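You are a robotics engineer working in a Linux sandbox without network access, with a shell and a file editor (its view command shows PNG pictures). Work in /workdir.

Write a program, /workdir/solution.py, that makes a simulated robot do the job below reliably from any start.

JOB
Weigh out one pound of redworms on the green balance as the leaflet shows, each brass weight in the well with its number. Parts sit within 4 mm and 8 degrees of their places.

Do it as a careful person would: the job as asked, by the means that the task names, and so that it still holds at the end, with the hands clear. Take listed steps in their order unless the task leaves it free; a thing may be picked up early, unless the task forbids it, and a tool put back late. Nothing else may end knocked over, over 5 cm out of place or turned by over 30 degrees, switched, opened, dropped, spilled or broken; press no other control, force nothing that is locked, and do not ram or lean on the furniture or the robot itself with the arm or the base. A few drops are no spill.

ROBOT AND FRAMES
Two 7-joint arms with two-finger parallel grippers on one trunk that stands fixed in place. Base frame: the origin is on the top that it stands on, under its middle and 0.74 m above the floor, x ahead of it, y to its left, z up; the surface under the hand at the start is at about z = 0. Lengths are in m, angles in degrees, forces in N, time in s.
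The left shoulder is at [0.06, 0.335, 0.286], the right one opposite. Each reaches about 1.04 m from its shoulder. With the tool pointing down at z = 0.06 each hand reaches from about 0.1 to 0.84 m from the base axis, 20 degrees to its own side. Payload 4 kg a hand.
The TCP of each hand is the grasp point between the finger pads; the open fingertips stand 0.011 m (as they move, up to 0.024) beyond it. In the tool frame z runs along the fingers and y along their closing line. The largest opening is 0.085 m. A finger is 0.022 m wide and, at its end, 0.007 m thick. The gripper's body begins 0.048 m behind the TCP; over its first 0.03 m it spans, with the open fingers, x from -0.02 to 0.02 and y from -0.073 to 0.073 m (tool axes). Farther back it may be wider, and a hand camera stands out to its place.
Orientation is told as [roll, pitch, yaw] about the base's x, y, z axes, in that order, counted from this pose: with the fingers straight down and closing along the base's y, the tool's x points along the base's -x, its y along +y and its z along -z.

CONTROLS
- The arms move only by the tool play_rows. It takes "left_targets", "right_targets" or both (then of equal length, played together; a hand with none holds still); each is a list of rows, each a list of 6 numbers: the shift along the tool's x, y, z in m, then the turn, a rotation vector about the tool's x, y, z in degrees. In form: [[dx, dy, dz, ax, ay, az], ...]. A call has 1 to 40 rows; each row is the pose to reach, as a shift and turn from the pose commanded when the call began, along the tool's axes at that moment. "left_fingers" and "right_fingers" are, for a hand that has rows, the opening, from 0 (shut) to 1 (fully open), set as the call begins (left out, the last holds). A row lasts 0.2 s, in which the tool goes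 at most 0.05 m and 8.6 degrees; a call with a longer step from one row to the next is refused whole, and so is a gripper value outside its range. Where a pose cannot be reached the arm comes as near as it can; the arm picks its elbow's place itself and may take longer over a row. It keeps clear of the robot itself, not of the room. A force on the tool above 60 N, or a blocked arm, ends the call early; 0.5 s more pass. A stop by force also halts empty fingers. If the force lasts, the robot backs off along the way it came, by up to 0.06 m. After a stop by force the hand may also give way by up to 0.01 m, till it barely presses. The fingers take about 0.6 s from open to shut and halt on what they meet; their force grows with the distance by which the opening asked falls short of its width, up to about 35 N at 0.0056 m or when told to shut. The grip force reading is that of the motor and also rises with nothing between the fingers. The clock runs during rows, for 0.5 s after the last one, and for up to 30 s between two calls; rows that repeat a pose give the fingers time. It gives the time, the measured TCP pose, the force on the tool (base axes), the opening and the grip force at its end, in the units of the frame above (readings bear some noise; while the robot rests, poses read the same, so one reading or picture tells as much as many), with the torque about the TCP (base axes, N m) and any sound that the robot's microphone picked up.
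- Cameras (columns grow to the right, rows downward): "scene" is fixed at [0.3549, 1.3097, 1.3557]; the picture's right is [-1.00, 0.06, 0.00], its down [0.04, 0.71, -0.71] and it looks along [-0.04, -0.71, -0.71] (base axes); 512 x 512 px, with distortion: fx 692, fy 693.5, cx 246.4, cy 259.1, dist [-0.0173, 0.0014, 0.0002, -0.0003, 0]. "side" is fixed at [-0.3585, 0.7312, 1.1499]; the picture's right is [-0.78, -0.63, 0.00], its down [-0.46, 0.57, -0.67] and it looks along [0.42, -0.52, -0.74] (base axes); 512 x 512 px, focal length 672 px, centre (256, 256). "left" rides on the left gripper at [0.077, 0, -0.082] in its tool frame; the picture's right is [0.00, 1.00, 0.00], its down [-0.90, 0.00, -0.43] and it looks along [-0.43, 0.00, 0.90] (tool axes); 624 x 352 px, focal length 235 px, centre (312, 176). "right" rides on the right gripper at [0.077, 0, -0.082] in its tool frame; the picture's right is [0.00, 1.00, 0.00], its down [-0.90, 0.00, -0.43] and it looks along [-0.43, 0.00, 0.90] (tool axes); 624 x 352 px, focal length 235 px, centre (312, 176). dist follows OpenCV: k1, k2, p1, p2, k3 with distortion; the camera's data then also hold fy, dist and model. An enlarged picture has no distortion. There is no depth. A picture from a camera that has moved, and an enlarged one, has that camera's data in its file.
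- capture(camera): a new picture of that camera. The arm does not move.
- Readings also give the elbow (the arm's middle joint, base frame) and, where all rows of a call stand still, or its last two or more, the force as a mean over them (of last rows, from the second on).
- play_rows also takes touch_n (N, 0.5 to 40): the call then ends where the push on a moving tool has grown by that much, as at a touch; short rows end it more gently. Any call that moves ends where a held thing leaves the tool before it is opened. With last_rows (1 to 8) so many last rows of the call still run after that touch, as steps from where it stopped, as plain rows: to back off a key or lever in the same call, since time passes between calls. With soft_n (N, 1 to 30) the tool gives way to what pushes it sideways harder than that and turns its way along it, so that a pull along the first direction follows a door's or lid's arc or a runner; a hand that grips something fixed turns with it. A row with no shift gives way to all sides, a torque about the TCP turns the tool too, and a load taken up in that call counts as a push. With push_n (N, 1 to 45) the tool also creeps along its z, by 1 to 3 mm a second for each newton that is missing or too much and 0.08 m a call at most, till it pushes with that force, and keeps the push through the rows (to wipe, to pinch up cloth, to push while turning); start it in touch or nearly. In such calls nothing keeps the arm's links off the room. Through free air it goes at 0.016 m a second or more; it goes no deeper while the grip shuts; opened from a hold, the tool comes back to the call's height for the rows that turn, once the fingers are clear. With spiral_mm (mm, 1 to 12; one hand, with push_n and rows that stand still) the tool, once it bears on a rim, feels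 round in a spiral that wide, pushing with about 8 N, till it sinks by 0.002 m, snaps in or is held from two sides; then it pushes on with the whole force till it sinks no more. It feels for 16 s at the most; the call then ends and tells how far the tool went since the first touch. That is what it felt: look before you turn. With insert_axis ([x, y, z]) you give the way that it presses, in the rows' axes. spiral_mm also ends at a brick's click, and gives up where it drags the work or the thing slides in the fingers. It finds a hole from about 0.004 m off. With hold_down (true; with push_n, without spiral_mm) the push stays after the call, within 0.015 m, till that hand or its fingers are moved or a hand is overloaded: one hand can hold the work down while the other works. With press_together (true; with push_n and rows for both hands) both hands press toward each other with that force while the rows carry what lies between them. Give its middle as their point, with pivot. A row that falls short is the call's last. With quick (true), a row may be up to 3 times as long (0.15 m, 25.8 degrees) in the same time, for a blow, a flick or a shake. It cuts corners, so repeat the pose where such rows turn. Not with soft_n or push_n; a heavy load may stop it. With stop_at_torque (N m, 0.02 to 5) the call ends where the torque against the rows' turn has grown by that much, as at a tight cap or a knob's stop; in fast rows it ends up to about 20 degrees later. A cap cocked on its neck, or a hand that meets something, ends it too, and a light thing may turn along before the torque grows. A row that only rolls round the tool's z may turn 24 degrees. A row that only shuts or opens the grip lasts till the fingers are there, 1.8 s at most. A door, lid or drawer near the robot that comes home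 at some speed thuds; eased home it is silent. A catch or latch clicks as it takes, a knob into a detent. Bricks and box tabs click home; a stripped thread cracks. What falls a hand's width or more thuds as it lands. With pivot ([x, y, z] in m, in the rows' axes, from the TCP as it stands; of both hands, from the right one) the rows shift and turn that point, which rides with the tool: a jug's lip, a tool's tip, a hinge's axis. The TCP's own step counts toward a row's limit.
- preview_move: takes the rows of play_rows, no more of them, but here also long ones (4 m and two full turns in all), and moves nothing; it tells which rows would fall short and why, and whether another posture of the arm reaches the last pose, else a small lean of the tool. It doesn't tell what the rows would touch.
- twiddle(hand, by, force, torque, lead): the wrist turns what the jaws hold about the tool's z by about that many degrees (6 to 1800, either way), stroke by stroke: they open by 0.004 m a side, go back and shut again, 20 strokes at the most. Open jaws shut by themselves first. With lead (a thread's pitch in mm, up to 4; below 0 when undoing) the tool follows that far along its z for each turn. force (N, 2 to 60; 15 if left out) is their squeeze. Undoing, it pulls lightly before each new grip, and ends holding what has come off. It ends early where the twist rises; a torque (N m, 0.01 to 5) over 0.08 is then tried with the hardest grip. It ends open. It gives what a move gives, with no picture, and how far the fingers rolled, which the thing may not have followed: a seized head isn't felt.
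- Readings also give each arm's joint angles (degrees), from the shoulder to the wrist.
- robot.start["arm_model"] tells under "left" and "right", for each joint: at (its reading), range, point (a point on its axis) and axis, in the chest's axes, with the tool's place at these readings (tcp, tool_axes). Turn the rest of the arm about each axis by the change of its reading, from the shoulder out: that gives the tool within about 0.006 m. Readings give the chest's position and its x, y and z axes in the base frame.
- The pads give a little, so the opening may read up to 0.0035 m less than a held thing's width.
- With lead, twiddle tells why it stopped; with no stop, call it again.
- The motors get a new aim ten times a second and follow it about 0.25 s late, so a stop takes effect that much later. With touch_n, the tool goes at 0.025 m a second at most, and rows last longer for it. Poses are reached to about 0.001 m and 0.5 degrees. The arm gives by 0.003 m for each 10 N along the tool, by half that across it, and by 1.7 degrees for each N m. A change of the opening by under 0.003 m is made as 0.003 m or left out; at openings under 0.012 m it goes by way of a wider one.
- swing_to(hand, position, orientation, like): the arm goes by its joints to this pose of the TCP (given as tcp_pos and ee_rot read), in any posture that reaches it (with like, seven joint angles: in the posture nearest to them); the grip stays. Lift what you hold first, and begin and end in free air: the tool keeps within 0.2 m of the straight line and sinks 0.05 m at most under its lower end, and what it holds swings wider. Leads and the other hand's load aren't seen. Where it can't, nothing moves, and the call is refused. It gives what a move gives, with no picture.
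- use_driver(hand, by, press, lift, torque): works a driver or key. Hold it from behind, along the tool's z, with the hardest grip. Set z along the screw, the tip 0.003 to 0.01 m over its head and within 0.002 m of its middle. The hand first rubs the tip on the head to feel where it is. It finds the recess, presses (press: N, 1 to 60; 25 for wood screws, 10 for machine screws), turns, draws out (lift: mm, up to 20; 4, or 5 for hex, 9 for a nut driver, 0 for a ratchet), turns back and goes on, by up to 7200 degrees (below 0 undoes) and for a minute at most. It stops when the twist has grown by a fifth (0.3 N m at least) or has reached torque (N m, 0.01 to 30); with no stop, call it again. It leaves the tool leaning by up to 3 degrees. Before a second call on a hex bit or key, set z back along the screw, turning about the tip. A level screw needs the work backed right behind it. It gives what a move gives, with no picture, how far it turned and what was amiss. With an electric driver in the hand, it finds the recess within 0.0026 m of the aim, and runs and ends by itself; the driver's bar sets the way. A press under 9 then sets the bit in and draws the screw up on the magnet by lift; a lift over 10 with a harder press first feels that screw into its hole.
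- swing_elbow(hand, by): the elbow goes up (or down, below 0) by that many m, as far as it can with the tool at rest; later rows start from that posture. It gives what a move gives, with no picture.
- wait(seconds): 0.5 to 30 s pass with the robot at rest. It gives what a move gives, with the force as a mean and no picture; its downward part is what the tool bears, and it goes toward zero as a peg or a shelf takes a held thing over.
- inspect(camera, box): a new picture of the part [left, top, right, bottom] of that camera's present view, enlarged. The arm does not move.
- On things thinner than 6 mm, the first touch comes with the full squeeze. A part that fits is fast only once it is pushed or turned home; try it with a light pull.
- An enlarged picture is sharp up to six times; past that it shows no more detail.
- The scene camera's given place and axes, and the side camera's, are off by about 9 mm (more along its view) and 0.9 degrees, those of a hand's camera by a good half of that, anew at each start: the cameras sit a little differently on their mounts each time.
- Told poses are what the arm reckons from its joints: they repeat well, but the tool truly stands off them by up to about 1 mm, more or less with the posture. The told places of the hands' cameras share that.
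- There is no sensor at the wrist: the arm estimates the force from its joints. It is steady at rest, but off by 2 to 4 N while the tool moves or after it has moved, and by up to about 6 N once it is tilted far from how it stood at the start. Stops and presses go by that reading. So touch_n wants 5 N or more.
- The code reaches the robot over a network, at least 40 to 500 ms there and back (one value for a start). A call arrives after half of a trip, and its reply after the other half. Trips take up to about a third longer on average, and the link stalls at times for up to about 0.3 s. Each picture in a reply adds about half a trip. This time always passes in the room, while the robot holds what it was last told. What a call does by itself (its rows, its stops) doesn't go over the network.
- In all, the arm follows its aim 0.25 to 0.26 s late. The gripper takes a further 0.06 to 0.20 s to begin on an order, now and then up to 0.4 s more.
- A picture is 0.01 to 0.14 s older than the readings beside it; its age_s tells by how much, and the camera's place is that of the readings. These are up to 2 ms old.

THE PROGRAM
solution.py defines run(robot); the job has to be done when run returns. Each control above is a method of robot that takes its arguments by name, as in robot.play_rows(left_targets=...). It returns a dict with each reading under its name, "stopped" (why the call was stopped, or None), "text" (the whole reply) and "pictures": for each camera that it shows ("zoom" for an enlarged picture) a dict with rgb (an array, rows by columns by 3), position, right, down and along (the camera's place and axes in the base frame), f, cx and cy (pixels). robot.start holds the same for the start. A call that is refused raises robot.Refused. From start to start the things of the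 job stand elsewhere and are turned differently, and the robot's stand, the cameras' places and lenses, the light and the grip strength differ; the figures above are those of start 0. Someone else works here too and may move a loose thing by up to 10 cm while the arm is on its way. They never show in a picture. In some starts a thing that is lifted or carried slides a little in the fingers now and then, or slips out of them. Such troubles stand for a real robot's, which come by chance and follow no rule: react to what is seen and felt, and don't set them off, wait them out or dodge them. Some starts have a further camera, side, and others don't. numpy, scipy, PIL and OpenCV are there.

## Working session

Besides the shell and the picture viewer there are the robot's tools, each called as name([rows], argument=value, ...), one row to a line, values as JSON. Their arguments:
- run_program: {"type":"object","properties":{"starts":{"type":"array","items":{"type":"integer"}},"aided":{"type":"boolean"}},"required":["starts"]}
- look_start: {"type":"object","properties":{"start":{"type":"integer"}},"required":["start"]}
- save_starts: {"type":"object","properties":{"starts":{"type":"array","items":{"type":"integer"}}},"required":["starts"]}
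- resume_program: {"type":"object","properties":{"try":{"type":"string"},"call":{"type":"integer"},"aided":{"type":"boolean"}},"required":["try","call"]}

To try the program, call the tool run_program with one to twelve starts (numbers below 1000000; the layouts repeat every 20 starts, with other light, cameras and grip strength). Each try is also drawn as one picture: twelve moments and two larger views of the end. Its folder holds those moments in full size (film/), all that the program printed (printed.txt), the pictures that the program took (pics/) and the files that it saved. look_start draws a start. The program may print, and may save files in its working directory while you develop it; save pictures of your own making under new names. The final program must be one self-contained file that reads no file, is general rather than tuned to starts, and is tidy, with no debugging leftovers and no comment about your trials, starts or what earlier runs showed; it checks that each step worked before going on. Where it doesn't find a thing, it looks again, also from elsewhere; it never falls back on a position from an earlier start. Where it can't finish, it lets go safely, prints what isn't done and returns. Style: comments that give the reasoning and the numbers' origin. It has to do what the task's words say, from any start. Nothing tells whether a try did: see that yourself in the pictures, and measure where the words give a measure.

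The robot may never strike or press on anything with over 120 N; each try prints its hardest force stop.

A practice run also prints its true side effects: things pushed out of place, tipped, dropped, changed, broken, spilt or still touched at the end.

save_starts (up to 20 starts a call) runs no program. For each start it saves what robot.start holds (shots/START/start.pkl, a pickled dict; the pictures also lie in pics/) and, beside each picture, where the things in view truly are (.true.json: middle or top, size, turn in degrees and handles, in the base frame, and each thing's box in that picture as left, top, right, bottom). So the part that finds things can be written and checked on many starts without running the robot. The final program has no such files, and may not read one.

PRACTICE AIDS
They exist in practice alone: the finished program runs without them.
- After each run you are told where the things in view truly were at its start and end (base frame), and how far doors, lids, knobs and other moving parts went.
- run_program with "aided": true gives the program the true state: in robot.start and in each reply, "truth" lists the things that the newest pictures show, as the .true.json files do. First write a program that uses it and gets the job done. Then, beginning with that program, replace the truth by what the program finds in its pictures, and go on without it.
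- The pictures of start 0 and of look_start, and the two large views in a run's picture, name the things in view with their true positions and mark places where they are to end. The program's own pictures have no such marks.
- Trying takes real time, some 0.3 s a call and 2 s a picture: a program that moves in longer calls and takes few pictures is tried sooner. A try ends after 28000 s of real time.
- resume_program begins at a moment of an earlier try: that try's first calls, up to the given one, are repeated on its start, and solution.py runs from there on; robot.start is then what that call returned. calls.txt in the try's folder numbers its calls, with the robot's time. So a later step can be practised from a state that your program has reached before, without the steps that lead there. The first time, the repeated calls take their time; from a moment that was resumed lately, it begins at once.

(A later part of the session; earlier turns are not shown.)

```bash
cd /workdir && cat src/00_head.py src/10_geometry.py src/20_shapes.py src/30_camera.py
```

```text
from collections import namedtuple
from contextlib import suppress
from functools import lru_cache
from itertools import product
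from operator import itemgetter

import cv2
import numpy as np
from scipy.linalg import block_diag
from scipy.spatial.transform import Rotation

# ----------------------------------------------------------------------------
# Rigid motions and convex solids
# ----------------------------------------------------------------------------
X, Y, Z = np.eye(3)


def rigid(shift=(0, 0, 0), turn=(0, 0, 0)):
    """Pose from a shift and a rotation vector in radians."""
    pose = np.eye(4)
    pose[:3, :3] = cv2.Rodrigues(np.asarray(turn, float))[0]
    pose[:3, 3] = shift
    return pose


def spin(axis, degrees):
    return rigid(turn=np.asarray(axis) * np.radians(degrees))


def inv(pose):
    back = np.eye(4)
    back[:3, :3] = pose[:3, :3].T
    back[:3, 3] = -pose[:3, :3].T @ pose[:3, 3]
    return back


def carry(pose, points):
    """Points given in a pose's frame, told in the frame that holds the pose."""
    return np.asarray(points) @ pose[:3, :3].T + pose[:3, 3]


def twist(pose):
    """The reverse of rigid(), as one vector of six."""
    return np.r_[pose[:3, 3], Rotation.from_matrix(pose[:3, :3]).as_rotvec()]


def unit(v):
    return v / np.maximum(np.linalg.norm(v, axis=-1, keepdims=True), 1e-12)


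def angle(a, b):
    return np.degrees(np.arccos(np.clip(unit(a) @ unit(b), -1, 1)))


def tilt(pose):
    return angle(pose[:3, 2], Z)


def heading(pose):
    return np.degrees(np.arctan2(pose[1, 0], pose[0, 0]))


def aligned(a, b):
    """The least turn that takes direction a to direction b."""
    axis = np.cross(a, b)
    if np.linalg.norm(axis) < 1e-9:
        axis = np.cross(a, X if abs(a[0]) < 0.9 else Y)
    return spin(unit(axis), angle(a, b))


def turned_about(pose, point, turn):
    return rigid(point) @ turn @ rigid(-np.asarray(point)) @ pose


def shifted(poses, back=0.0, up=0.0):
    """Tool poses drawn back along their own z and raised."""
    out = np.array(poses)
    out[..., :3, 3] += up * Z - back * out[..., :3, 2]
    return out


def blend(a, b, share):
    step = twist(inv(a) @ b) * share
    return a @ rigid(step[:3], step[3:])


# A convex solid is an array of planes (nx, ny, nz, d), inside where all n.p < d.
def box(x, y, z):
    return np.array([[-1, 0, 0, -x[0]], [1, 0, 0, x[1]], [0, -1, 0, -y[0]],
                     [0, 1, 0, y[1]], [0, 0, -1, -z[0]], [0, 0, 1, z[1]]], float)


def cone(z0, r0, z1, r1, x=0.0, y=0.0, sides=20):
    a = np.arange(sides) * 2 * np.pi / sides
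    n = unit(np.c_[np.cos(a), np.sin(a), np.full(sides, (r0 - r1) / (z1 - z0))])
    on = np.c_[x + r0 * np.cos(a), y + r0 * np.sin(a), np.full(sides, z0)]
    planes = np.r_[np.c_[n, (n * on).sum(1)], [[0, 0, -1, -z0], [0, 0, 1, z1]]]
    # A flat cone has a sharp rim, beside which distance() would err far low; an upright wall blunts it.
    wide = max(r0, r1)
    return np.r_[planes, cone(z0, wide, z1, wide, x, y, sides)] if 2 * abs(r0 - r1) > z1 - z0 else planes


def placed(solid, pose):
    n = solid[:, :3] @ pose[:3, :3].T
    return np.c_[n, solid[:, 3] + n @ pose[:3, 3]]


def distance(solid, points):
    """How far points lie outside a solid. It errs low at corners, the safe side."""
    return (points @ solid[:, :3].T - solid[:, 3]).max(-1)


def hidden(solids, eye, points, slack=0.0005):
    """Which points the solids, shrunk by slack, hide from the eye."""
    out = np.zeros(len(points), bool)
    if len(points) == 0:
        return out
    middle = points.mean(0)
    rays, radius = (points - eye).T, np.linalg.norm(points - middle, axis=1).max()
    for solid in solids:
        room = solid[:, 3] - slack - solid[:, :3] @ eye
        if np.maximum(room, room - solid[:, :3] @ (middle - eye) + radius).min() < 0:
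            continue  # the eye and all the points lie outside one and the same face
        rate = solid[:, :3] @ rays + 1e-15
        t = room[:, None] / rate
        out |= np.where(rate < 0, t, 0).max(0, initial=0) < np.where(rate < 0, 1, t).min(0, initial=1)
    return out


# ----------------------------------------------------------------------------
# The things of the job. Each frame has its origin in the middle of the foot,
# z up. Sizes are the parts' own, measured in enlarged pictures.
# ----------------------------------------------------------------------------
def line(a, b, step):
    """Points along an edge, each with its direction: rows of six."""
    a, b = np.array(a, float), np.array(b, float)
    n = max(1, round(np.linalg.norm(b - a) / step))
    return np.c_[a + (np.arange(n)[:, None] + 0.5) / n * (b - a), np.tile(unit(b - a), (n, 1))]


def loop(corners, step):
    return np.concatenate([line(a, b, step) for a, b in zip(corners, np.roll(corners, 1, 0))])


def oblong(hx, hy, z, step, x=0.0):
    return loop([(x - hx, -hy, z), (x + hx, -hy, z), (x + hx, hy, z), (x - hx, hy, z)], step)


def ring(r, z, step, x=0.0, y=0.0):
    a = np.linspace(0, 2 * np.pi, max(8, round(2 * np.pi * r / step)), endpoint=False)
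    return np.c_[x + r * np.cos(a), y + r * np.sin(a), z + 0 * a, -np.sin(a), np.cos(a), 0 * a]


def flanks(eye, z0, r0, z1, r1, step):
    """The two lines along which the eye grazes a cone."""
    r = r0 + (r1 - r0) * (eye[2] - z0) / (z1 - z0)
    half = np.arccos(np.clip(r / max(np.hypot(*eye[:2]), 1e-9), -1, 1))
    return np.concatenate([
        line((r0 * np.cos(a), r0 * np.sin(a), z0), (r1 * np.cos(a), r1 * np.sin(a), z1), step)
        for a in np.arctan2(eye[1], eye[0]) + np.array([-half, half])])


class Shape:
    """solids: what it fills. shell: points on its outside. edges(eye): what a picture shows.

    grips: the round stretches that fingers can take, as (z from, z to, diameter).
    face: the plane, as a pose, whose edges are searched for in the first pictures.
    gaudy: those of its solids that could be taken for brass or worms.
    turns: the turns about z, in degrees, after which it is the same thing in the same place.
    sure: a fit that finds this share of the edges needs no second try.
    """
    round = clear = level = False
    grips = gaudy = ()
    turns, sure = (0,), 0.78

    def finish(self, shell):
        self.shell = np.concatenate(shell)[:, :3]
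        self.middle = (self.shell.min(0) + self.shell.max(0)) / 2
        self.radius = np.linalg.norm(self.shell - self.middle, axis=1).max()
        self.foot = self.shell[self.shell[:, 2] == 0]

    def edges(self, eye):
        return self.creases


class Round(Shape):
    """A solid of revolution: a stack of cones (z0, r0, z1, r1)."""
    round, turns = True, range(0, 360, 15)

    def __init__(self, name, colour, stack, rings, grips, step, coloured=None):
        self.name, self.colour, self.stack, self.grips, self.step = name, colour, stack, grips, step
        self.solids = self.gaudy = [cone(*part, sides=24) for part in stack]
        self.creases = np.concatenate([ring(r, z, step) for z, r in rings])
        self.coloured = [np.array([ring(r0, z0, r0 / 3), ring(r1, z1, r1 / 3)])[..., :3]
                         for z0, r0, z1, r1 in coloured or stack]
        self.finish([ring(r0 + (r1 - r0) * t, z0 + (z1 - z0) * t, r0 / 2)
                     for z0, r0, z1, r1 in stack for t in np.linspace(0, 1, 2 + int((z1 - z0) / 0.012))])

    def edges(self, eye):
        return np.concatenate([self.creases] + [flanks(eye, *part, self.step) for part in self.stack])


def weight(ounces, r, h):
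    """A body of radius r and height h under the neck and knob that all weights share."""
    neck, knob, bevel, top = 0.0047, 0.00793, 0.001, h + 0.018
    stack = [(0, r - bevel, bevel, r), (bevel, r, h, r), (h, r, h + 0.003, neck), (h + 0.003, neck, h + 0.009, neck),
             (h + 0.009, knob, top - bevel, knob), (top - bevel, knob, top, knob - bevel)]
    rings = [(0, r - bevel), (bevel, r), (h, r), (h + 0.009, knob), (top - bevel, knob), (top, knob - bevel)]
    return Round(f"{ounces} oz weight", "brass", stack, rings,
                 [(bevel, h, 2 * r), (h + 0.009, top - bevel, 2 * knob)], 0.001)


EIGHT, FOUR, TWO = weight(8, 0.01746, 0.0248), weight(4, 0.01389, 0.0177), weight(2, 0.01087, 0.0114)
WEIGHTS = (EIGHT, FOUR, TWO)


class Cup(Round):
    """An open cup with a clear wall, full of worms."""
    clear = True
    FOOT, RIM, HEIGHT = 0.0236, 0.0278, 0.0672

    def __init__(self):
        super().__init__("cup of redworms", "red", [(0, self.FOOT, self.HEIGHT, self.RIM)],
                         [(0, self.FOOT), (self.HEIGHT, self.RIM)], [(0.015, 0.064, 0.055), (0.002, 0.028, 0.051)],
                         0.002, coloured=[(0.002, 0.022, 0.061, 0.025)])

    def facing(self, eye, points):
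        """How squarely the eye sees the wall's outside at these points; below 0 it is turned away."""
        outward = np.c_[unit(points[:, :2]), np.full(len(points), (self.FOOT - self.RIM) / self.HEIGHT)]
        return (unit(eye - points) * outward).sum(1)

    def edges(self, eye):
        """Within the outline only the near rim shows, and only where the wall is seen aslant and looks milky."""
        z, facing = self.creases[:, 2], self.facing(eye, self.creases[:, :3])
        unseen = np.where(z > 0, (eye[2] > z) & (facing > 0.75), (eye[2] < z) & (facing > 0))
        return np.r_[self.creases[~unseen], flanks(eye, *self.stack[0], self.step)]

    def near_rim(self, eye, points):
        return (points[:, 2] == self.HEIGHT) & (eye[2] > self.HEIGHT) & (self.facing(eye, points) > 0.1)


CUP = Cup()


class Tray(Shape):
    """A square slab with four wells, a post to lift it by and a foot that fits its pan."""
    HALF, UNDER, FLOOR, TOP, PITCH = 0.064, 0.012, 0.016, 0.024, 0.032
    POST = (TOP, 0.007, 0.062, 0.007)
    grips = [(TOP, 0.062, 0.014)]

    def __init__(self, name, colour, foot, wells, turns):
        self.name, self.colour, self.tint, self.turns = name, colour, colour, turns
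        self.face = rigid(self.TOP * Z)
        self.wells = [(i * self.PITCH, j * self.PITCH, r) for i, j, r in wells]
        side = (-self.HALF, self.HALF)
        self.solids = [box(side, side, (self.UNDER, self.TOP)), cone(*self.POST),
                       box((-foot[0], foot[0]), (-foot[1], foot[1]), (0, self.UNDER))]
        self.creases = np.concatenate(
            [oblong(self.HALF, self.HALF, self.TOP, 0.003), oblong(self.HALF, self.HALF, self.UNDER, 0.006),
             ring(0.0065, 0.0617, 0.003)] + [ring(r, self.TOP, 0.003, x, y) for x, y, r in self.wells])
        self.finish([oblong(self.HALF, self.HALF, z, 0.012) for z in (self.UNDER, self.TOP)]
                    + [oblong(*foot, 0, 0.015), ring(0.007, 0.062, 0.01)])

    def edges(self, eye):
        return np.concatenate([self.creases, flanks(eye, *self.POST, 0.004)])

    def seat(self, x, y):
        return rigid((x, y, self.FLOOR))


# Seen from the dial's face, as in the leaflet: 8 oz back left, 4 oz back right, 2 oz in front.
PLATE = Tray("black weight plate", "black", (0.0517, 0.0397),
             [(-1, 1, 0.01875), (1, 1, 0.01525), (-1, -1, 0.0123), (1, -1, 0.0123)], (0,))
HOLDER = Tray("white cup holder", "white", (0.0457, 0.0457),
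              [(-1, 1, 0.0257), (1, 1, 0.0257), (-1, -1, 0.0257), (1, -1, 0.0257)], (0, 90, 180, 270))


class Balance(Shape):
    """x runs from the left pan to the right one; the dial faces -y. lean is the right pan's rise."""
    name, colour, tint, level = "green balance", "green", "white", True
    sure = 1  # a pan's rim shows as three lines side by side, and a fit that is one line off finds most of them
    ARM, FLOOR, RIM, UNDER, WALL = 0.085, 0.077, 0.0853, 0.073, 0.0031
    TRAVEL = 0.003  # the beam stops at 2 degrees
    LOWEST = 0.0733  # a tray's foot in a pan that is down on its stop
    PANS = {-1: (0.0532, 0.0412), 1: (0.0472, 0.0472)}  # inner half sizes

    def __init__(self, lean=0.0):
        self.lean, self.face = lean, rigid(self.RIM * Z)
        self.solids = [box((-0.135, 0.135), (-0.052, 0.052), (0, 0.013)),
                       box((-0.11, 0.11), (-0.028, 0.028), (0.013, 0.035)),
                       box((-0.02, 0.02), (-0.028, 0.028), (0.035, 0.058)),
                       box((-0.005, 0.005), (0.005, 0.015), (0.058, 0.107)),
                       box((-0.017, 0.017), (0.0098, 0.0142), (0.107, 0.138))]
        self.gaudy = [box((-0.05, 0.05), (-0.034, 0.034), (0.013, 0.056)), self.solids[-1]]  # pins, nameplate, dial
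        creases = [oblong(0.1348, 0.0518, 0.0125, 0.008), oblong(0.1342, 0.0512, 0, 0.012),
                   oblong(0.017, 0.0022, 0.138, 0.004) + [0, 0.012, 0, 0, 0, 0]]
        for side, (ix, iy) in self.PANS.items():
            x, up, ox, oy = side * self.ARM, side * lean, ix + self.WALL, iy + self.WALL
            tall = (self.UNDER + up, self.RIM + up)
            self.solids += [box((x - ox, x + ox), (-oy, oy), (tall[0], self.FLOOR + up))]
            self.solids += [box((x - ox, x + ox), y, tall) for y in ((-oy, -iy), (iy, oy))]
            self.solids += [box(s, (-oy, oy), tall) for s in ((x - ox, x - ix), (x + ix, x + ox))]
            creases += [oblong(ix, iy, self.RIM + up, 0.005, x), oblong(ix, iy, self.FLOOR + up, 0.005, x),
                        oblong(ox, oy, self.RIM + up, 0.005, x), oblong(ox, oy, self.UNDER + up, 0.005, x)]
        self.creases = np.concatenate(creases)
        self.finish([self.creases[::5]])

    def seat(self, x, y):
        return rigid((x, y, self.FLOOR + np.sign(x) * self.lean))


class Board(Shape):
    name, colour, tint = "board", "wood", "wood"
    HALF, THICK = (0.17, 0.1425), 0.009

    def __init__(self):
        hx, hy = self.HALF
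        self.face = rigid(self.THICK * Z)
        self.solids = [box((-hx, hx), (-hy, hy), (0, self.THICK))]
        self.creases = oblong(hx, hy, self.THICK, 0.008)
        self.finish([self.creases[::4]])


class Leaflet(Shape):
    """A card that leans back on its stand. Its frame lies as the base's; it faces -x."""
    name, colour, tint = "leaflet", "white", "white"
    FOOT, HEAD, HALF = np.array([-0.0965, 0, 0]), np.array([0.055, 0, 0.265]), 0.21

    def __init__(self):
        front = unit(np.cross(self.HEAD - self.FOOT, Y))
        self.face = rigid((self.FOOT + self.HEAD) / 2) @ aligned(Z, front)
        self.solids = [np.r_[box((-0.0965, 0.0965), (-self.HALF, self.HALF), (0, 0.265)),
                             [np.r_[front, front @ self.FOOT]]]]
        self.gaudy, wide = self.solids, self.HALF * Y
        self.creases = loop([self.FOOT - wide, self.FOOT + wide, self.HEAD + wide, self.HEAD - wide], 0.008)
        self.finish([self.creases[::4], oblong(0.0965, self.HALF, 0, 0.05)])


class Floor(Shape):
    """What shows past the bench's left end and near edge, in the leaflet's frame. Parts of it are yellowish."""
    name = "floor"

    def __init__(self):
        far, below = (-3, 3), (-0.1, -0.04)
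        self.solids = self.gaudy = [box(far, (0.7, 3), below), box((-3, -0.7), far, below)]
        self.finish([oblong(3, 3, -0.1, 1)])


BOARD, LEAFLET, FLOOR = Board(), Leaflet(), Floor()
BALANCE, *TIPPED = [Balance(lean * Balance.TRAVEL) for lean in (0, -1, 1)]


class Thing:
    """A shape at a pose in the base frame, and the place in which it sits, if any."""

    def __init__(self, shape, pose, place=None):
        self.shape, self.pose, self.place = shape, pose, place

    @property
    def middle(self):
        return carry(self.pose, self.shape.middle)

    @property
    def shell(self):
        return carry(self.pose, self.shape.shell)

    @property
    def solids(self):
        return [placed(solid, self.pose) for solid in self.shape.solids]


# ----------------------------------------------------------------------------
# Pictures
# ----------------------------------------------------------------------------
def camera_pose(picture):
    pose = rigid(picture["position"])
    pose[:3, :3] = Rotation.from_matrix(np.c_[picture["right"], picture["down"], picture["along"]]).as_matrix()
    return pose


def ramp(value, low, high):
    return np.clip((value - low) / (high - low), 0, 1)


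def sample(image, uv):
    """The image's values at pixel places; zero outside it."""
    flat = np.asarray(uv, np.float32).reshape(-1, 2)
    padded = np.resize(flat, (len(flat) // 1000 + 1, 1000, 2))  # remap wants a map of modest sides
    values = cv2.remap(image, padded, None, cv2.INTER_LINEAR).reshape(-1, *image.shape[2:])
    return values[:len(flat)].reshape(*np.shape(uv)[:-1], *image.shape[2:])


def chroma(rgb):
    """log(red / green), log(green / blue) and the green level. The 4 keeps grain in the dark down."""
    r, g, b = cv2.split(cv2.GaussianBlur(rgb, (0, 0), 0.7) + 4)
    return np.log(r / g), np.log(g / b), g


class Camera:
    """A hand's camera: where it is said to sit on the tool, how far that is off, and its colour cast."""
    # The mounts are off by "a good half" of 9 mm and 0.9 degrees, more along the view.
    DOUBT = np.r_[0.004, 0.004, 0.009, np.radians([0.4, 0.4, 0.4])]

    def __init__(self, start, hand):
        picture = start["pictures"][hand]
        self.told = inv(tool_pose(start, hand)) @ camera_pose(picture)
        self.f, self.centre = picture["f"], np.array([picture["cx"], picture["cy"]])
        self.size = np.array(picture["rgb"].shape[1::-1])
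        self.error = np.eye(4)
        self.cast = (0.0, 0.0)

    @property
    def mount(self):
        return self.told @ self.error

    def balance_white(self, views):
        """The bench is grey and fills more of the pictures than anything else does."""
        u, v, g = (np.concatenate([c[::3, ::3].ravel() for c in channel])
                   for channel in zip(*(chroma(view.rgb) for view in views)))
        pale = (g > 70) & (g < 215) & (u + v < 0.45)
        count, us, vs = np.histogram2d(u[pale], v[pale], 70, [[-0.3, 0.4], [-0.3, 0.4]])
        i, j = np.unravel_index(cv2.GaussianBlur(count, (0, 0), 1.5).argmax(), count.shape)
        self.cast = (float(us[i]) + 0.005, float(vs[j]) + 0.005)


class View:
    """A picture with the pose from which it was taken."""
    # The tool stands off its told pose by up to 1 mm, differently in each posture.
    DOUBT = np.r_[0.0004, 0.0004, 0.0004, np.radians([0.07, 0.07, 0.07])]

    def __init__(self, camera, picture, width):
        self.camera, self.rgb = camera, picture["rgb"].astype(np.float32)
        self.f, self.centre = picture["f"], np.array([picture["cx"], picture["cy"]]) - 0.5
        self.size = np.array(self.rgb.shape[1::-1])
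        self.told, self.error = camera_pose(picture), np.eye(4)
        self.tool = self.told @ inv(camera.told)
        self.fingers = [placed(solid, self.tool) for solid in finger_solids(width)]
        self.colour, self.outline = lru_cache(self.colour), lru_cache(self.outline)

    @property
    def pose(self):
        return self.told @ self.camera.error @ self.error

    @property
    def eye(self):
        return self.pose[:3, 3]

    def project(self, points):
        """Pixel places. What lies behind the camera lands far outside the picture."""
        seen = carry(inv(self.pose), points)
        return np.clip(seen[..., :2] / np.maximum(seen[..., 2:], 1e-4) * self.f + self.centre, -2e4, 2e4)

    def inside(self, uv, margin=0):
        return ((uv >= margin) & (uv <= self.size - 1 - margin)).all(-1)

    def scale(self, point):
        """Pixels to the metre at that point."""
        return self.f / max(carry(inv(self.pose), point)[2], 0.02)

    def colour(self, name):
        """How much each pixel looks like that stuff, from 0 to 1.

        Against the grey bench, in (u, v) of chroma(): the boards lie at (0.14, 0.23), brass
        from (0, 0.4) to (0.5, 2), worms from (0.4, 0) to (1.2, 0.5), the balance at (-0.4, 0.25).
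        """
        u, v, g = chroma(self.rgb)
        u, v = u - self.camera.cast[0], v - self.camera.cast[1]
        if name == "brass":
            return ramp(v - u, 0.25, 0.45) * ramp(u + (g / 400) ** 2, 0.04, 0.12)
        if name == "red":
            return ramp(u - v, 0.12, 0.3) * ramp(u, 0.15, 0.3) * ramp(g * np.exp(u), 20, 35)
        if name == "green":
            return ramp(-u, 0.15, 0.3) * ramp(-u - v, -0.2, -0.05)
        wood = ramp(u + v, 0.15, 0.25) * ramp(-np.abs(v - u - 0.12), -0.3, -0.2) * ramp(g, 40, 70)
        if name == "wood":
            return wood
        # Black and white are told by their level against the pale surfaces round about.
        pale = ramp(g, 50, 80) * ramp(-np.abs(v - u), -0.3, -0.2)
        small = cv2.resize(np.dstack([g * pale, pale]), None, fx=0.125, fy=0.125, interpolation=cv2.INTER_AREA)
        small = cv2.GaussianBlur(small, (0, 0), 8)
        level = g / cv2.resize(small[..., 0] / (small[..., 1] + 1e-6) + 1, tuple(self.size))
        grey = ramp(-np.hypot(u, v), -0.3, -0.18)
        return grey * ramp(-level, -0.7, -0.5) if name == "black" else grey * (1 - wood) * ramp(level, 0.95, 1.15)

    def outline(self, shape, pose, gaudy):
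        """The pixels that a shape covers (None: the fingers), with 2 mm to spare. pose comes as bytes, to be cached."""
        step = 4
        j, i = np.meshgrid(*(np.arange(step / 2 - 0.5, n, step) for n in self.size))
        rays = unit(np.dstack([(np.dstack([j, i]) - self.centre) / self.f, np.ones(i.shape)])) @ self.pose[:3, :3].T
        mask, solids = np.ones(i.shape, bool), self.fingers
        if shape:
            pose = np.frombuffer(pose).reshape(4, 4)
            mask = np.linalg.norm(np.cross(rays, carry(pose, shape.middle) - self.eye), axis=2) < shape.radius + 0.01
            solids = [placed(solid, pose) for solid in (shape.gaudy if gaudy else shape.solids)]
        mask[mask] = hidden(solids, self.eye, self.eye + 2 * rays[mask], -0.002)
        return mask

    def free(self, known, gaudy=True):
        """1 where the picture shows neither the fingers nor a known thing (or its gaudy parts), else 0."""
        masks = [self.outline(None, None, False)] + [self.outline(t.shape, t.pose.tobytes(), gaudy) for t in known]
        return cv2.resize(1 - np.any(masks, 0).astype(np.float32), tuple(self.size))
```

```bash
cd /workdir && cat src/70_scene.py src/90_job.py
```

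```text
# ----------------------------------------------------------------------------
# What is on the bench
# ----------------------------------------------------------------------------
# Where a shape belongs: on which other, and where in that one's frame.
Place = namedtuple("Place", "shape carrier x y")
# The leaflet's steps 2 to 5; in step 1 the balance only stands there.
STEPS = [[Place(PLATE, BALANCE, -Balance.ARM, 0)],
         [Place(HOLDER, BALANCE, Balance.ARM, 0)],
         [Place(shape, PLATE, x, y) for shape, (x, y, _) in zip((EIGHT, FOUR, TWO, TWO), PLATE.wells)],
         [Place(CUP, HOLDER, x, y) for x, y, _ in HOLDER.wells]]
PLACES = [place for step in STEPS for place in step]
WANTED = {BALANCE: 1, HOLDER: 1, PLATE: 1, CUP: 4, EIGHT: 1, FOUR: 1, TWO: 2}


class Scene:
    """The things that have been found, and the looking that keeps them up to date."""

    def __init__(self, robot):
        chains = {hand: Chain(robot.start, hand) for hand in HANDS}
        self.room = Room([chain.shoulder for chain in chains.values()])
        self.arms = left, right = [Arm(robot, hand, chains[hand], self.room) for hand in HANDS]
        left.other, right.other = right, left
        self.things, self.floor = self.room.things, []
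        # The wall is beyond the right arm as it stands. The balls are 3 cm stouter than the elbow itself.
        centres, radii = right.body(right.q[None], right.balls())
        self.room.assume_bounds((centres[0, :, 1] - radii).min() - 0.02)

    # -- what is known --------------------------------------------------------
    def all(self, shape):
        return [thing for thing in self.things if thing.shape.name == shape.name]

    def missing(self):
        return [shape for shape, count in WANTED.items() if len(self.all(shape)) < count]

    def seat(self, place):
        """The pose in which a thing sits in its place. The pans stay level however the beam tips."""
        carrier, = self.all(place.carrier)
        seat = carrier.pose @ carrier.shape.seat(place.x, place.y)
        return seat @ aligned(Z, seat[2, :3])

    def sits(self, thing, place):
        """Whether the thing's measured pose is that of the place, within the job's 4 mm and 8 degrees."""
        if thing.shape is not place.shape or not self.all(place.carrier):
            return False
        off = inv(self.seat(place)) @ thing.pose
        turn = min(abs((heading(off) - t + 180) % 360 - 180) for t in thing.shape.turns)
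        if thing.shape.round:
            return np.hypot(*off[:2, 3]) < 0.0035 and abs(off[2, 3]) < 0.0035 and tilt(off) < 5
        # On the pan's rim a tray would stand 8 mm high, or lean by 4 degrees. If it is low and level, the
        # pan holds it within 1.5 mm; the rest allows for the pan having been seen from another posture.
        return np.hypot(*off[:2, 3]) < 0.008 and thing.pose[2, 3] < Balance.RIM - 0.003 and tilt(off) < 2 and turn < 4

    def note_places(self):
        """A thing that is once seen in a place counts as there, until verify() finds otherwise."""
        for thing, place in product(self.things, PLACES):
            if not thing.place and not self.occupant(place) and self.sits(thing, place):
                thing.place = place

    def occupant(self, place):
        return next((thing for thing in self.things if thing.place == place), None)

    def loose(self, shape):
        return [thing for thing in self.all(shape) if not thing.place]

    def riders(self, carrier):
        """What sits on the carrier, and on that."""
        first = [thing for thing in self.things if thing.place and thing.place.carrier.name == carrier.shape.name]
        return first + [rider for thing in first for rider in self.riders(thing)]

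    def forget(self, thing):
        if thing in self.things:
            for gone in [thing] + self.riders(thing):
                self.things.remove(gone)

    def settle(self, thing):
        """A thing within a few millimetres of the bench or a board rests on it."""
        if thing.shape.round and tilt(thing.pose) < 3:
            thing.pose = thing.pose @ aligned(Z, thing.pose[2, :3])
        under = [solid for board in self.all(BOARD) for solid in board.solids]
        gap = min([thing.shell[:, 2].min()] + [distance(solid, thing.shell).min() for solid in under])
        if abs(gap) < 0.004:
            thing.pose = rigid(-gap * Z) @ thing.pose

    # -- taking pictures ------------------------------------------------------
    def nearest_arms(self, thing):
        return sorted(self.arms, key=lambda arm: np.linalg.norm(arm.chain.shoulder - thing.middle))

    def survey(self, turn):
        views = []
        for arm in self.arms:
            arm.other.park()
            for pose in survey_poses(np.sign(arm.chain.shoulder[1]), turn):
                if arm.visit([pose]):
                    views.append(arm.look())
        return views

    def close_views(self, thing, slants, spare, earlier=(), arms=None, farther=0.0):
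        """Enlarged pictures of a thing from different sides, one for each slant, as far as they can be had."""
        views = []
        for arm in arms or self.nearest_arms(thing):
            for slant in slants[len(views):]:
                arm.other.park()
                for q in viewpoints(arm, thing, slant, [view.pose for view in [*earlier, *views]], farther):
                    with suppress(NoWay):
                        arm.go(q)
                        views.append(arm.look(thing, spare))
                        break
        return views

    def refit(self, thing, views, doubts):
        """Brings a thing's pose up to date. Returns the share of its edges found; 0 if it is not there."""
        blockers, riders = self.room.blockers([thing]), self.riders(thing)
        shapes = (BALANCE, *TIPPED) if isinstance(thing.shape, Balance) else [thing.shape]
        share, best = max((refined(Thing(shape, thing.pose), views, doubts, blockers) for shape in shapes), key=itemgetter(0))
        if share >= FAINT:
            for rider in riders:
                rider.pose = best.pose @ inv(thing.pose) @ rider.pose
            thing.shape, thing.pose = best.shape, best.pose
        return share if share >= FAINT else 0

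    # -- finding things -------------------------------------------------------
    def first_look(self):
        """Finds the room's bounds and the things in it, and learns how the cameras sit."""
        views = []
        for turn in range(3):
            views += self.survey(turn)
            for arm in self.arms:
                arm.camera.balance_white([view for view in views if view.camera is arm.camera])
            # The leaflet stands at the back of the bench and faces the robot.
            score, pose = max((search_face(LEAFLET, views, rigid(x * X), (0, 0), (-0.3, 0.4), [0])
                               for x in np.arange(0.54, 0.8, 0.012)), key=itemgetter(0))
            leaflet = Thing(LEAFLET, pose)
            self.things[:] = [leaflet]
            balance = self.rough(BALANCE, views) if score > 0.14 else None
            if balance:
                break
        else:
            raise Setback("the leaflet and the balance were not found")
        self.room.learn_bounds(leaflet)
        self.floor = [Thing(FLOOR, leaflet.pose)]
        self.things.append(balance)
        for _ in range(2):
            score, pose = search_face(BOARD, views, np.eye(4), (0.2, 0.55), self.room.span, range(-30, 31, 2), self.things)
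            if score > 0.17:
                self.things.append(Thing(BOARD, pose))
        calibrate(self.things[1:], views, 0.012)
        self.room.travel = 0.078
        close = [view for arm in self.arms[::-1] for view in self.close_views(balance, (35, 35, 15), 0.015, arms=[arm])]
        calibrate(self.things[1:], views + close, 0.005)
        self.things.remove(balance)
        self.accept(*identify_flat(balance, close, []))
        for shape in (HOLDER, PLATE):
            close += self.find_flat(shape, views)
        calibrate(self.things[1:], views + close, 0.003)
        for thing in self.all(HOLDER) + self.all(PLATE):
            self.settle(thing)
        self.find_missing(views)

    def accept(self, share, thing):
        if share >= FOUND:
            self.settle(thing)
            self.things.append(thing)
            self.note_places()
        return share >= FOUND

    def rough(self, shape, views):
        """Where the pictures suggest that the balance or a tray is, if anywhere."""
        if shape is BALANCE:
            # A tray hides its pan, but then it tells where the balance is.
            under = [Thing(BALANCE, rigid(tray.pose[:3, 3] * [1, 1, 0]) @ spin(Z, heading(tray.pose) + turn) @ rigid(-x * X))
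                     for tray in self.all(PLATE) + self.all(HOLDER) if tray.pose[2, 3] > 0.06
                     for x, turn in product((-Balance.ARM, Balance.ARM), range(0, 360, 90))]
            if under:
                return best_fit(under, views, doubt(0.004, 0.001, 0, 2), 0.004, self.room.blockers())[1]
            heights, turns, xs = [0], range(0, 360, 4), (0.1, 0.6)
        else:  # on a board or the bench, or already in a pan
            heights, turns, xs = [0.007, Balance.FLOOR], range(0, 90, 5), (0.03, 0.68)
        known = [thing for thing in self.things if thing.shape is LEAFLET or isinstance(thing.shape, Tray)]
        score, pose = max((search_face(shape, views, rigid(z * Z), xs, self.room.span, turns,
                                       known + (self.all(BALANCE) if z < 0.05 else [])) for z in heights),
                          key=itemgetter(0))
        return Thing(shape, pose) if score > 0.18 else None

    def find_flat(self, shape, views):
        """Looks closely at the likeliest place of the balance or a tray. Returns the pictures that show it."""
        guess = self.rough(shape, views)
        close = self.close_views(guess, (35, 30), 0.025) if guess else []
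        if not close or not self.accept(*identify_flat(guess, close, self.room.blockers())):
            return []
        for place in PLACES:  # things that stand close together in a tray are best found by their places
            if place.carrier is shape is not BALANCE and place.shape in self.missing():
                rider = Thing(place.shape, self.seat(place), place)
                if self.refit(rider, close, doubt(0.001, 0.001, 1, 0)) >= CLEAR:
                    self.things.append(rider)
        return close

    def find_round(self, colour, views):
        """Looks closely at patches of the colour that nothing known explains, until no such thing is missing."""
        shapes, barren = [shape for shape in WANTED if shape.colour == colour], []

        def allowed(points):
            good = (np.abs(points[:, 1] - np.mean(self.room.span)) < 0.7) & (points[:, 0] < self.room.x_max)
            for point in barren:
                good &= np.linalg.norm(points[:, :2] - point[:2], axis=1) > 0.025
            return good

        for _ in range(8):
            if not set(shapes) & set(self.missing()):
                return
            known = self.things + self.floor
            score, point = likeliest_spot(colour, views, known, allowed)
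            if score < 0.12:
                return
            # The patch gives the thing's middle to about 2 cm. A doubtful fit earns one more picture.
            guess, close = Thing(shapes[0], rigid(point - shapes[0].middle)), []
            share, span = 0, 0.01 + 0.45 * guess.shape.radius
            for slants in ((35, 35), (25,)):
                close += self.close_views(guess, slants, span + 0.008, close) if share < CLEAR else []
                if share < CLEAR and len(close) > 1:
                    share, thing = identify_round(shapes, close, point, known, span)
            if share >= FOUND and len(self.all(thing.shape)) == WANTED[thing.shape]:
                for moved in self.loose(thing.shape):  # one too many: an earlier one must have been moved
                    self.forget(moved)
            if share < FOUND or not self.accept(share, thing):
                barren.append(point)

    def find_missing(self, views):
        for shape in (HOLDER, PLATE, BALANCE):
            if shape in self.missing():
                self.find_flat(shape, views)
        for colour in ("red", "brass"):
            self.find_round(colour, views)

    def search(self, last_seen):
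        """Looks for what is missing: round where it was last seen, then all over the bench, from two sets of poses."""
        for thing in last_seen:
            if self.missing():
                below = Thing(thing.shape, rigid(thing.middle * [1, 1, 0]))
                self.find_missing(self.close_views(below, (30, 30, 15), 1.0, farther=0.08))
        for turn in range(2):
            if self.missing():
                self.find_missing(self.survey(turn))


# ----------------------------------------------------------------------------
# The job
# ----------------------------------------------------------------------------
def recover(scene, setback):
    """Frees the hands, drops what is in doubt from the record, and finds it again."""
    print(f"Setback: {setback}.")
    doubted = list(setback.doubted)
    for arm in scene.arms:
        try:
            doubted += let_go(scene, arm)
        except Setback as another:
            doubted += another.doubted
            if not arm.held:
                arm.open()
    for thing in doubted:
        scene.forget(thing)
    return list(dict.fromkeys(doubted))


def check(scene):
    """Looks at each tray from two sides and measures all that should sit on it."""
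    for place in STEPS[0] + STEPS[1]:
        tray = scene.occupant(place)
        views = scene.close_views(tray, (30, 30), 0.04)
        verify(scene, tray, place, views)
        for well in PLACES:
            if well.carrier is tray.shape and scene.occupant(well):
                verify(scene, scene.occupant(well), well, views)


def work(scene):
    """Fills the places step by step. Returns when all are filled and have been checked."""
    last_seen, searched = [], False
    for _ in range(30):  # ten parts, and twice as many moves for stops on the way and setbacks
        try:
            if scene.missing() and not searched:
                scene.search(last_seen)
                searched = True
            steps = [[place for place in step if not scene.occupant(place)] for step in STEPS]
            places = next(filter(None, steps), None)
            if not places:
                check(scene)
                if all(map(scene.occupant, PLACES)):
                    return
                continue
            plan = choose(scene, places) if scene.all(BALANCE) else None
            if not plan:
                return
            carry_out(scene, plan)
        except Setback as setback:
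            last_seen, searched = recover(scene, setback), False


def run(robot):
    scene = Scene(robot)
    for _ in range(3):
        try:
            scene.first_look()
        except Setback as setback:
            recover(scene, setback)
        else:
            work(scene)
            break
    for arm in scene.arms:
        try:
            arm.park()
        except Setback as setback:
            print(f"Setback: {setback}.")
    undone = [place.shape.name for place in PLACES if not scene.occupant(place)]
    print("Not in place: " + ", ".join(undone) + "." if undone else "One pound of redworms is weighed out.")
```

```bash
cd /workdir && cat src/75_plan.py
```

```text
# ----------------------------------------------------------------------------
# Choosing how to take a thing and how to set it down
# ----------------------------------------------------------------------------
BACK = 0.07    # the hand comes and goes this far along its own z
RISE = 0.015   # a thing first goes straight up by this much: past a well's rim or a board's edge
HOVER = 0.08   # and comes straight down from this high: above the cups that are already there
TIGHT = 0.001  # the least clearance that is planned with
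STEEPEST = 76  # degrees from the vertical; beyond that the wrist comes down on the bench
SPARE = (0.014, 0.007)  # how much wider than the thing the fingers open: at ease, or in a tight spot

# pose: the tool's, in the thing's frame. width: that of the thing between the pads.
Hold = namedtuple("Hold", "cost pose width")
# goal: the thing's pose when set down. q: the posture above it. final: that is its place, not a stop on the way.
Stow = namedtuple("Stow", "cost goal q final")
Plan = namedtuple("Plan", "cost arm thing place hold opening q stow")
# pose: the tool's as the stroke begins, in the thing's frame. q: the posture from which the hand comes to that.
Push = namedtuple("Push", "cost pose stroke q")


def crowding(gap):
    """A cost for little clearance. From 8 mm on there is none."""
    return np.where(gap < TIGHT, np.inf, 2 * (1 - np.minimum(gap, 0.008) / 0.008) ** 2)


def lean_of(poses):
    """Degrees by which the fingers point away from straight down."""
    return np.degrees(np.arccos(np.clip(-poses[..., 2, 2], -1, 1)))


def pinches(shape, low, high, width, lean):
    """Pad positions on one round stretch at one lean: (cost, reach past the axis, depth below the top, pose).

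    The pads touch the stretch along a line; the longer that is, the less the thing can swivel.
    """
    tip, axis = fingertip(width), np.linspace(low, high, 60)[:, None] * Z
    # The axis crosses the pad's middle line at this height on the thing, this far behind the tips.
    for height, behind in product(np.arange(low - 0.006, high, 0.0015),
                                  np.r_[-3:7, 8, 11, 15, 20] / 1000 if lean else (0,)):
        pose = rigid(height * Z) @ spin(Y, lean) @ FINGERS_DOWN @ rigid((behind - tip) * Z)
        x, _, z = carry(inv(pose), axis).T
        length = (high - low) * np.mean((abs(x) < PAD_HALF - 0.0015) & (z < tip - 0.002) & (z > tip - 0.034))
        corners = carry(pose, [(-PAD_HALF, 0, tip), (PAD_HALF, 0, tip)])
        past, deep = (-np.sign(lean) * corners[:, 0]).max(), shape.shell[:, 2].max() - corners[:, 2].min()
        cost = 1.5 * max(0, 1 - length / min(high - low, 0.024)) + 0.25 * (lean / 45) ** 2 + 10 * deep
        if length >= 0.004:
            # While the tips stay well short of the thing's far side, their reach is no matter.
            yield cost, max(past, width / 2 - 0.006), deep, pose


@lru_cache(maxsize=None)
def holds(shape):
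    """Ways to pinch a shape, up to a spin about its axis."""
    found, length = [], shape.shell[:, 2].max()
    if shape in WEIGHTS:  # one that lies along the balance's foot is free only at its two ends
        found += [Hold(1.5 - 100 * past, rigid(length / 2 * Z) @ spin(X, side) @ rigid((past - fingertip(length)) * Z), length)
                  for side, past in product((-90, 90), (0.001, 0.004))]
    for (low, high, width), lean in product(shape.grips, range(-135, 136, 15) if shape.round else range(-30, 31, 15)):
        balls, kept = hand_balls(round(width + 0.006, 3)), []
        for cost, past, deep, pose in sorted(pinches(shape, low, high, width, lean), key=lambda row: row[0]):
            # A worse hold is worth having only if it takes up clearly less room than the better ones.
            if any(c <= cost and p < past + 0.0009 and d < deep + 0.003 for c, p, d in kept):
                continue
            # The fingers must pass the rest of the thing, if possible even when they go 2 or 4 mm too deep.
            centres = spread(np.array([shifted(pose, back) for back in (-0.004, -0.002, 0, 0.01, 0.02, 0.04)]), balls)
            gaps = np.min([distance(solid, centres) - balls[:, 3] for solid in shape.solids], (0, 2))
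            if gaps[2:].min() > 0.0015:
                cost += 0.4 * np.sum(gaps[:2] <= 0.0015)
                if not any(c <= cost and p < past + 0.0009 and d < deep + 0.003 for c, p, d in kept):
                    kept.append((cost, past, deep))
                    found.append(Hold(cost, pose, width))
    return found


def stances(arm, poses, sweeps, away, skip):
    """For each tool pose, a cost and the posture from which the arm comes to it.

    sweeps: (opening, back, up) for each stage at which the hand must be clear. away: (back, up)
    of the poses that the arm must reach as well; the posture is that of the first of them.
    """
    gap, costs, postures = np.full(len(poses), AMPLE), np.full(len(poses), np.inf), np.zeros((len(poses), 7))
    for width, back, up in sweeps:
        live = np.flatnonzero(gap >= TIGHT)
        if len(live):
            gap[live] = np.minimum(gap[live], arm.hand_gap(shifted(poses[live], back, up), hand_balls(round(width, 3)), skip))
    live = np.flatnonzero(gap >= TIGHT)
    q, index = arm.chain.solve(poses[live]) if len(live) else (None, live)
    if len(index):
        index = live[index]
        cost = crowding(gap[index]) + 0.5 * (lean_of(poses[index]) / 45) ** 2
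        room = np.full(len(q), AMPLE)
        for back, up in [(0, 0), *away[::-1]]:
            ready, reached = arm.chain.follow(q, shifted(poses[index], back, up))
            cost[~reached | (arm.chain.slack(ready) < 2)] = np.inf
            room = np.minimum(room, arm.arm_gap(ready, hand_balls(0.04)))
        # The links, and the hand where a swing leaves it, want more room than the fingers do.
        room = np.minimum(room, arm.hand_gap(shifted(poses[index], back, up), hand_balls(0.04), skip))
        cost += crowding((room - 0.005) / 2) + 0.5 * (arm.effort(q) + arm.effort(ready, q))
        for i in np.argsort(-cost):
            costs[index[i]], postures[index[i]] = cost[i], ready[i]
    return costs, postures


def load_gap(scene, thing, poses, skip):
    """The clearance of a thing at each of the poses from all but the things to skip and the bench."""
    points = spread(poses, thing.shape.shell)
    return scene.room.gap(points, np.zeros(points.shape[1]), [thing, *scene.riders(thing), *skip], floor=-1)


def free_spots(scene, arm, thing):
    """Flat, open places within the arm's easy reach, on a board or on the bare bench."""
    points = np.array([(x, y, 0) for x in np.arange(0.2, 0.56, 0.02) for y in np.arange(*scene.room.span, 0.02)])
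    reach = np.linalg.norm((points - arm.chain.shoulder)[:, :2], axis=1)
    good = (reach > 0.27) & (reach < 0.6)
    for board in scene.all(BOARD):
        outside = (np.abs(carry(inv(board.pose), points)[:, :2]) - Board.HALF).max(1)
        good &= np.abs(outside) > thing.shape.radius + 0.01
        points[outside < 0, 2] = Board.THICK
    shells = [other.shell for other in scene.things if other is not thing and other.shape is not BOARD]
    clear = np.min([np.linalg.norm(points[:, None, :2] - shell[:, :2], axis=2).min(1) for shell in shells], 0)
    walls = np.minimum(np.abs(points[:, 1:2] - scene.room.span).min(1), scene.room.x_max - points[:, 0])
    merit = (np.minimum(clear - thing.shape.radius, 0.08) + 0.3 * np.minimum(walls, 0.3) - 0.3 * np.abs(reach - 0.42)
             - 0.03 * np.linalg.norm(points - thing.middle, axis=1))
    merit[~good | (clear < thing.shape.radius + 0.015)] = -np.inf
    spots = []
    while len(spots) < 3 and np.isfinite(merit.max()):
        spots.append(points[merit.argmax()])
        merit[np.linalg.norm(points - spots[-1], axis=1) < 0.08] = -np.inf
    return spots


def destinations(scene, arm, thing, place):
    """(costs, poses, final): the thing's place; else upright at a free spot; else there as it lies."""
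    found = []
    if place:
        seat = scene.seat(place)
        way = np.array([shifted(seat, 0, up) for up in np.linspace(0.01, HOVER, 5)])
        if load_gap(scene, thing, way, scene.all(place.carrier)).min() > 0:
            found.append((np.zeros(1), np.array([seat @ spin(Z, turn) for turn in thing.shape.turns]), True))
    stops = np.array([rigid(spot) @ spin(Z, turn) for spot in free_spots(scene, arm, thing) for turn in range(0, 360, 30)])
    if len(stops):
        found.append((np.full(1, 1.6), stops, False))
    if len(stops) and tilt(thing.pose) > 45:
        lying = rigid(-thing.middle) @ thing.pose
        lying = rigid(-carry(lying, thing.shape.shell)[:, 2].min() * Z) @ lying
        # It must then lie so that the hand can come at it from its top end, 55 degrees off the vertical.
        top = np.degrees(np.arctan2(lying[1, 2], lying[0, 2]))
        again = stops @ rigid(0.03 * Z) @ spin(Z, top) @ spin(Y, 55) @ FINGERS_DOWN
        costs, _ = stances(arm, again, [(FULL_OPENING, BACK, 0), (0.05, 0, 0)], [(BACK, 0)], [thing])
        found.append((5 + np.minimum(costs, 4), stops @ lying, False))
    return found


def best_stow(arm, thing, hold, ends, worst=np.inf):
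    """The best way to set down a thing that is held like this, if one costs less than worst."""
    best = None
    sweeps = [(hold.width, 0, up) for up in (0, 0.012, 0.025, 0.045, HOVER)]
    sweeps += [(hold.width + SPARE[1], back, 0) for back in (0, 0.02, 0.04, BACK)]
    for extra, goals, final in ends:
        if extra.min() < worst and lean_of(goals @ hold.pose).min() < STEEPEST:
            costs, postures = stances(arm, goals @ hold.pose, sweeps, [(0, HOVER), (BACK, 0)], [thing])
            # A leaning hand sees and feels less well; a close fit is better made after a new grip.
            costs += extra + final * (lean_of(hold.pose) / 45) ** 2
            i = costs.argmin()
            if costs[i] < worst:
                worst, best = costs[i], Stow(costs[i], goals[i], postures[i], final)
    return best


def plan_move(scene, arm, thing, place):
    """The best way for this arm to bring the thing to its place or nearer to that, or None."""
    if thing.shape.round and tilt(thing.pose) > 3:  # so that one of the spins closes the fingers level
        thing.pose = thing.pose @ spin(Z, np.degrees(np.arctan2(thing.pose[2, 1], thing.pose[2, 0])))
    table, spins = holds(thing.shape), np.array([spin(Z, turn) for turn in range(0, 360, 15)])
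    poses = np.array([thing.pose @ spins @ hold.pose for hold in table])
    ends, best = destinations(scene, arm, thing, place), None
    touching = min(0.001, load_gap(scene, thing, thing.pose[None], scene.all(BOARD))[0]) - 0.001
    least = np.array([hold.cost for hold in table]) + 0.5 * (lean_of(poses).min(1) / 45) ** 2
    for row in np.argsort(least):
        hold, worst = table[row], best.cost if best else np.inf
        if least[row] + 0.7 > worst:  # what the postures cost at the very least, as a rule
            break
        grasps = poses[row][lean_of(poses[row]) < STEEPEST]
        if not len(grasps):
            continue
        lifted = np.min([load_gap(scene, thing, shifted(grasps, back, RISE) @ np.linalg.inv(grasps) @ thing.pose,
                                  scene.all(BOARD)) for back in (0, 0.02, 0.04, BACK)], 0)
        grasps, stows = grasps[lifted >= touching], {}
        for extra, spare in zip((0, 0.8), SPARE):
            sweeps = [(hold.width, 0, 0), *((hold.width + spare, back, 0) for back in (0, 0.01, 0.022, 0.04)),
                      (FULL_OPENING, BACK, 0), (hold.width, 0, RISE), (hold.width, 0.035, RISE)]
            costs, postures = stances(arm, grasps, sweeps, [(BACK, 0), (BACK, RISE)], [thing])
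            costs += hold.cost + extra
            # A round thing may be set down with any spin, so how it was taken up does not matter to that.
            for i in np.argsort(costs)[:1 if thing.shape.round else None]:
                if costs[i] >= worst:
                    break
                taken = hold._replace(pose=inv(thing.pose) @ grasps[i])
                stow = best_stow(arm, thing, taken, ends, worst - costs[i])
                if stow:
                    worst = costs[i] + stow.cost
                    best = Plan(worst, arm, thing, place, taken, hold.width + spare, postures[i], stow)
            if len(grasps) == 0 or costs.min() < hold.cost + 1.3:
                break
    return best


def plan_push(scene, arm, thing):
    """The best way for this arm to push a weight or cup into the open with shut fingers, or None."""
    bottom, top = thing.shell[:, 2].min(), thing.shell[:, 2].max()
    body = carry(thing.pose, np.mean(thing.shape.grips[0][:2]) * Z)
    under = scene.all(BOARD) if bottom > Board.THICK / 2 else []
    touching = min(0.001, load_gap(scene, thing, thing.pose[None], under)[0]) - 0.001
    balls, lengths, pushes = hand_balls(0.0), np.linspace(0.01, 0.06, 6), []
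    # Tool poses that have the lowest 5 mm of the fingertips, which do the pushing, standing on the origin.
    tools = np.array([spin(Z, yaw) @ spin(Y, pitch) @ spin(X, roll) @ FINGERS_DOWN
                      for yaw, pitch, roll in product(range(0, 360, 20), range(-54, 55, 18), (-25, 0, 25))])
    for tool, points in zip(tools, spread(tools, balls) - balls[:, 3:] * Z):
        lowest = points[:, 2].min()
        tool[:3, 3] -= [*points[points[:, 2] < lowest + 0.005, :2].mean(0), lowest]
    for way in (spin(Z, turn)[:3, 0] for turn in range(0, 360, 20)):
        free = load_gap(scene, thing, np.array([rigid(length * way) @ thing.pose for length in lengths]), under)
        travel = lengths[np.cumprod(free >= touching) > 0].max(initial=0)
        # What a push is worth: the room that it wins for a ball the size of the hand, above the thing.
        above = (body + travel * way + 0.07 * Z)[None, None]
        worth = 60 * scene.room.gap(above, np.full(1, 0.07), [thing], floor=-1)[0] + 20 * travel
        start, stroke = body - (((body - thing.shell) @ way).max() + 0.012) * way, (0.012 + travel) * way
        for share in (0.25, 0.65) if travel > 0.015 else ():  # low if there is room, else over the balance's foot
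            poses = rigid((*start[:2], bottom + share * (top - bottom))) @ tools
            for part in (0.25, 0.5, 0.75):
                poses = poses[arm.hand_gap(rigid(part * stroke) @ poses, balls, [thing]) >= TIGHT]
            sweeps = [(0, back, 0) for back in (0, 0.02, 0.04, BACK)]
            costs, postures = stances(arm, poses, sweeps + [(FULL_OPENING, BACK, 0)], [(BACK, 0)], [])
            costs += stances(arm, rigid(stroke) @ poses, sweeps, [(BACK, 0)], [thing])[0]
            pushes += [Push(costs[i] / 4 + share - worth, inv(thing.pose) @ poses[i], stroke, postures[i])
                       for i in np.argsort(costs)[:1] if np.isfinite(costs[i])]
    return min(pushes, key=itemgetter(0), default=None)


def choose(scene, places):
    """The plan to carry out next. Wells nearest the dial go first, while there is room round them."""
    dial = carry(scene.all(BALANCE)[0].pose, 0.012 * Y)
    places = sorted((place for place in places if scene.all(place.carrier)),
                    key=lambda place: np.linalg.norm((scene.seat(place)[:3, 3] - dial)[:2]))
    jobs = [(thing, place) for shape in dict.fromkeys(place.shape for place in places)
            for place in [next(place for place in places if place.shape is shape)] for thing in scene.loose(shape)]
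    # What lies on the balance is in the way, so it goes first; what stands near an arm's foot goes last.
    jobs.sort(key=lambda job: -min(np.linalg.norm((job[0].middle - arm.chain.shoulder)[:2]) for arm in scene.arms)
              - (job[0].middle[2] > 0.08))
    best = None
    for rank in (0, 1):
        for thing, place in jobs:
            arm = scene.nearest_arms(thing)[rank]
            arm.other.park()
            plan = plan_move(scene, arm, thing, place)
            if plan and (not best or plan.cost + 1.5 * rank < best.cost):
                best = plan._replace(cost=plan.cost + 1.5 * rank)
            if best and best.cost < 3:
                return best
        if best and best.cost < 8:
            return best
    return best
```

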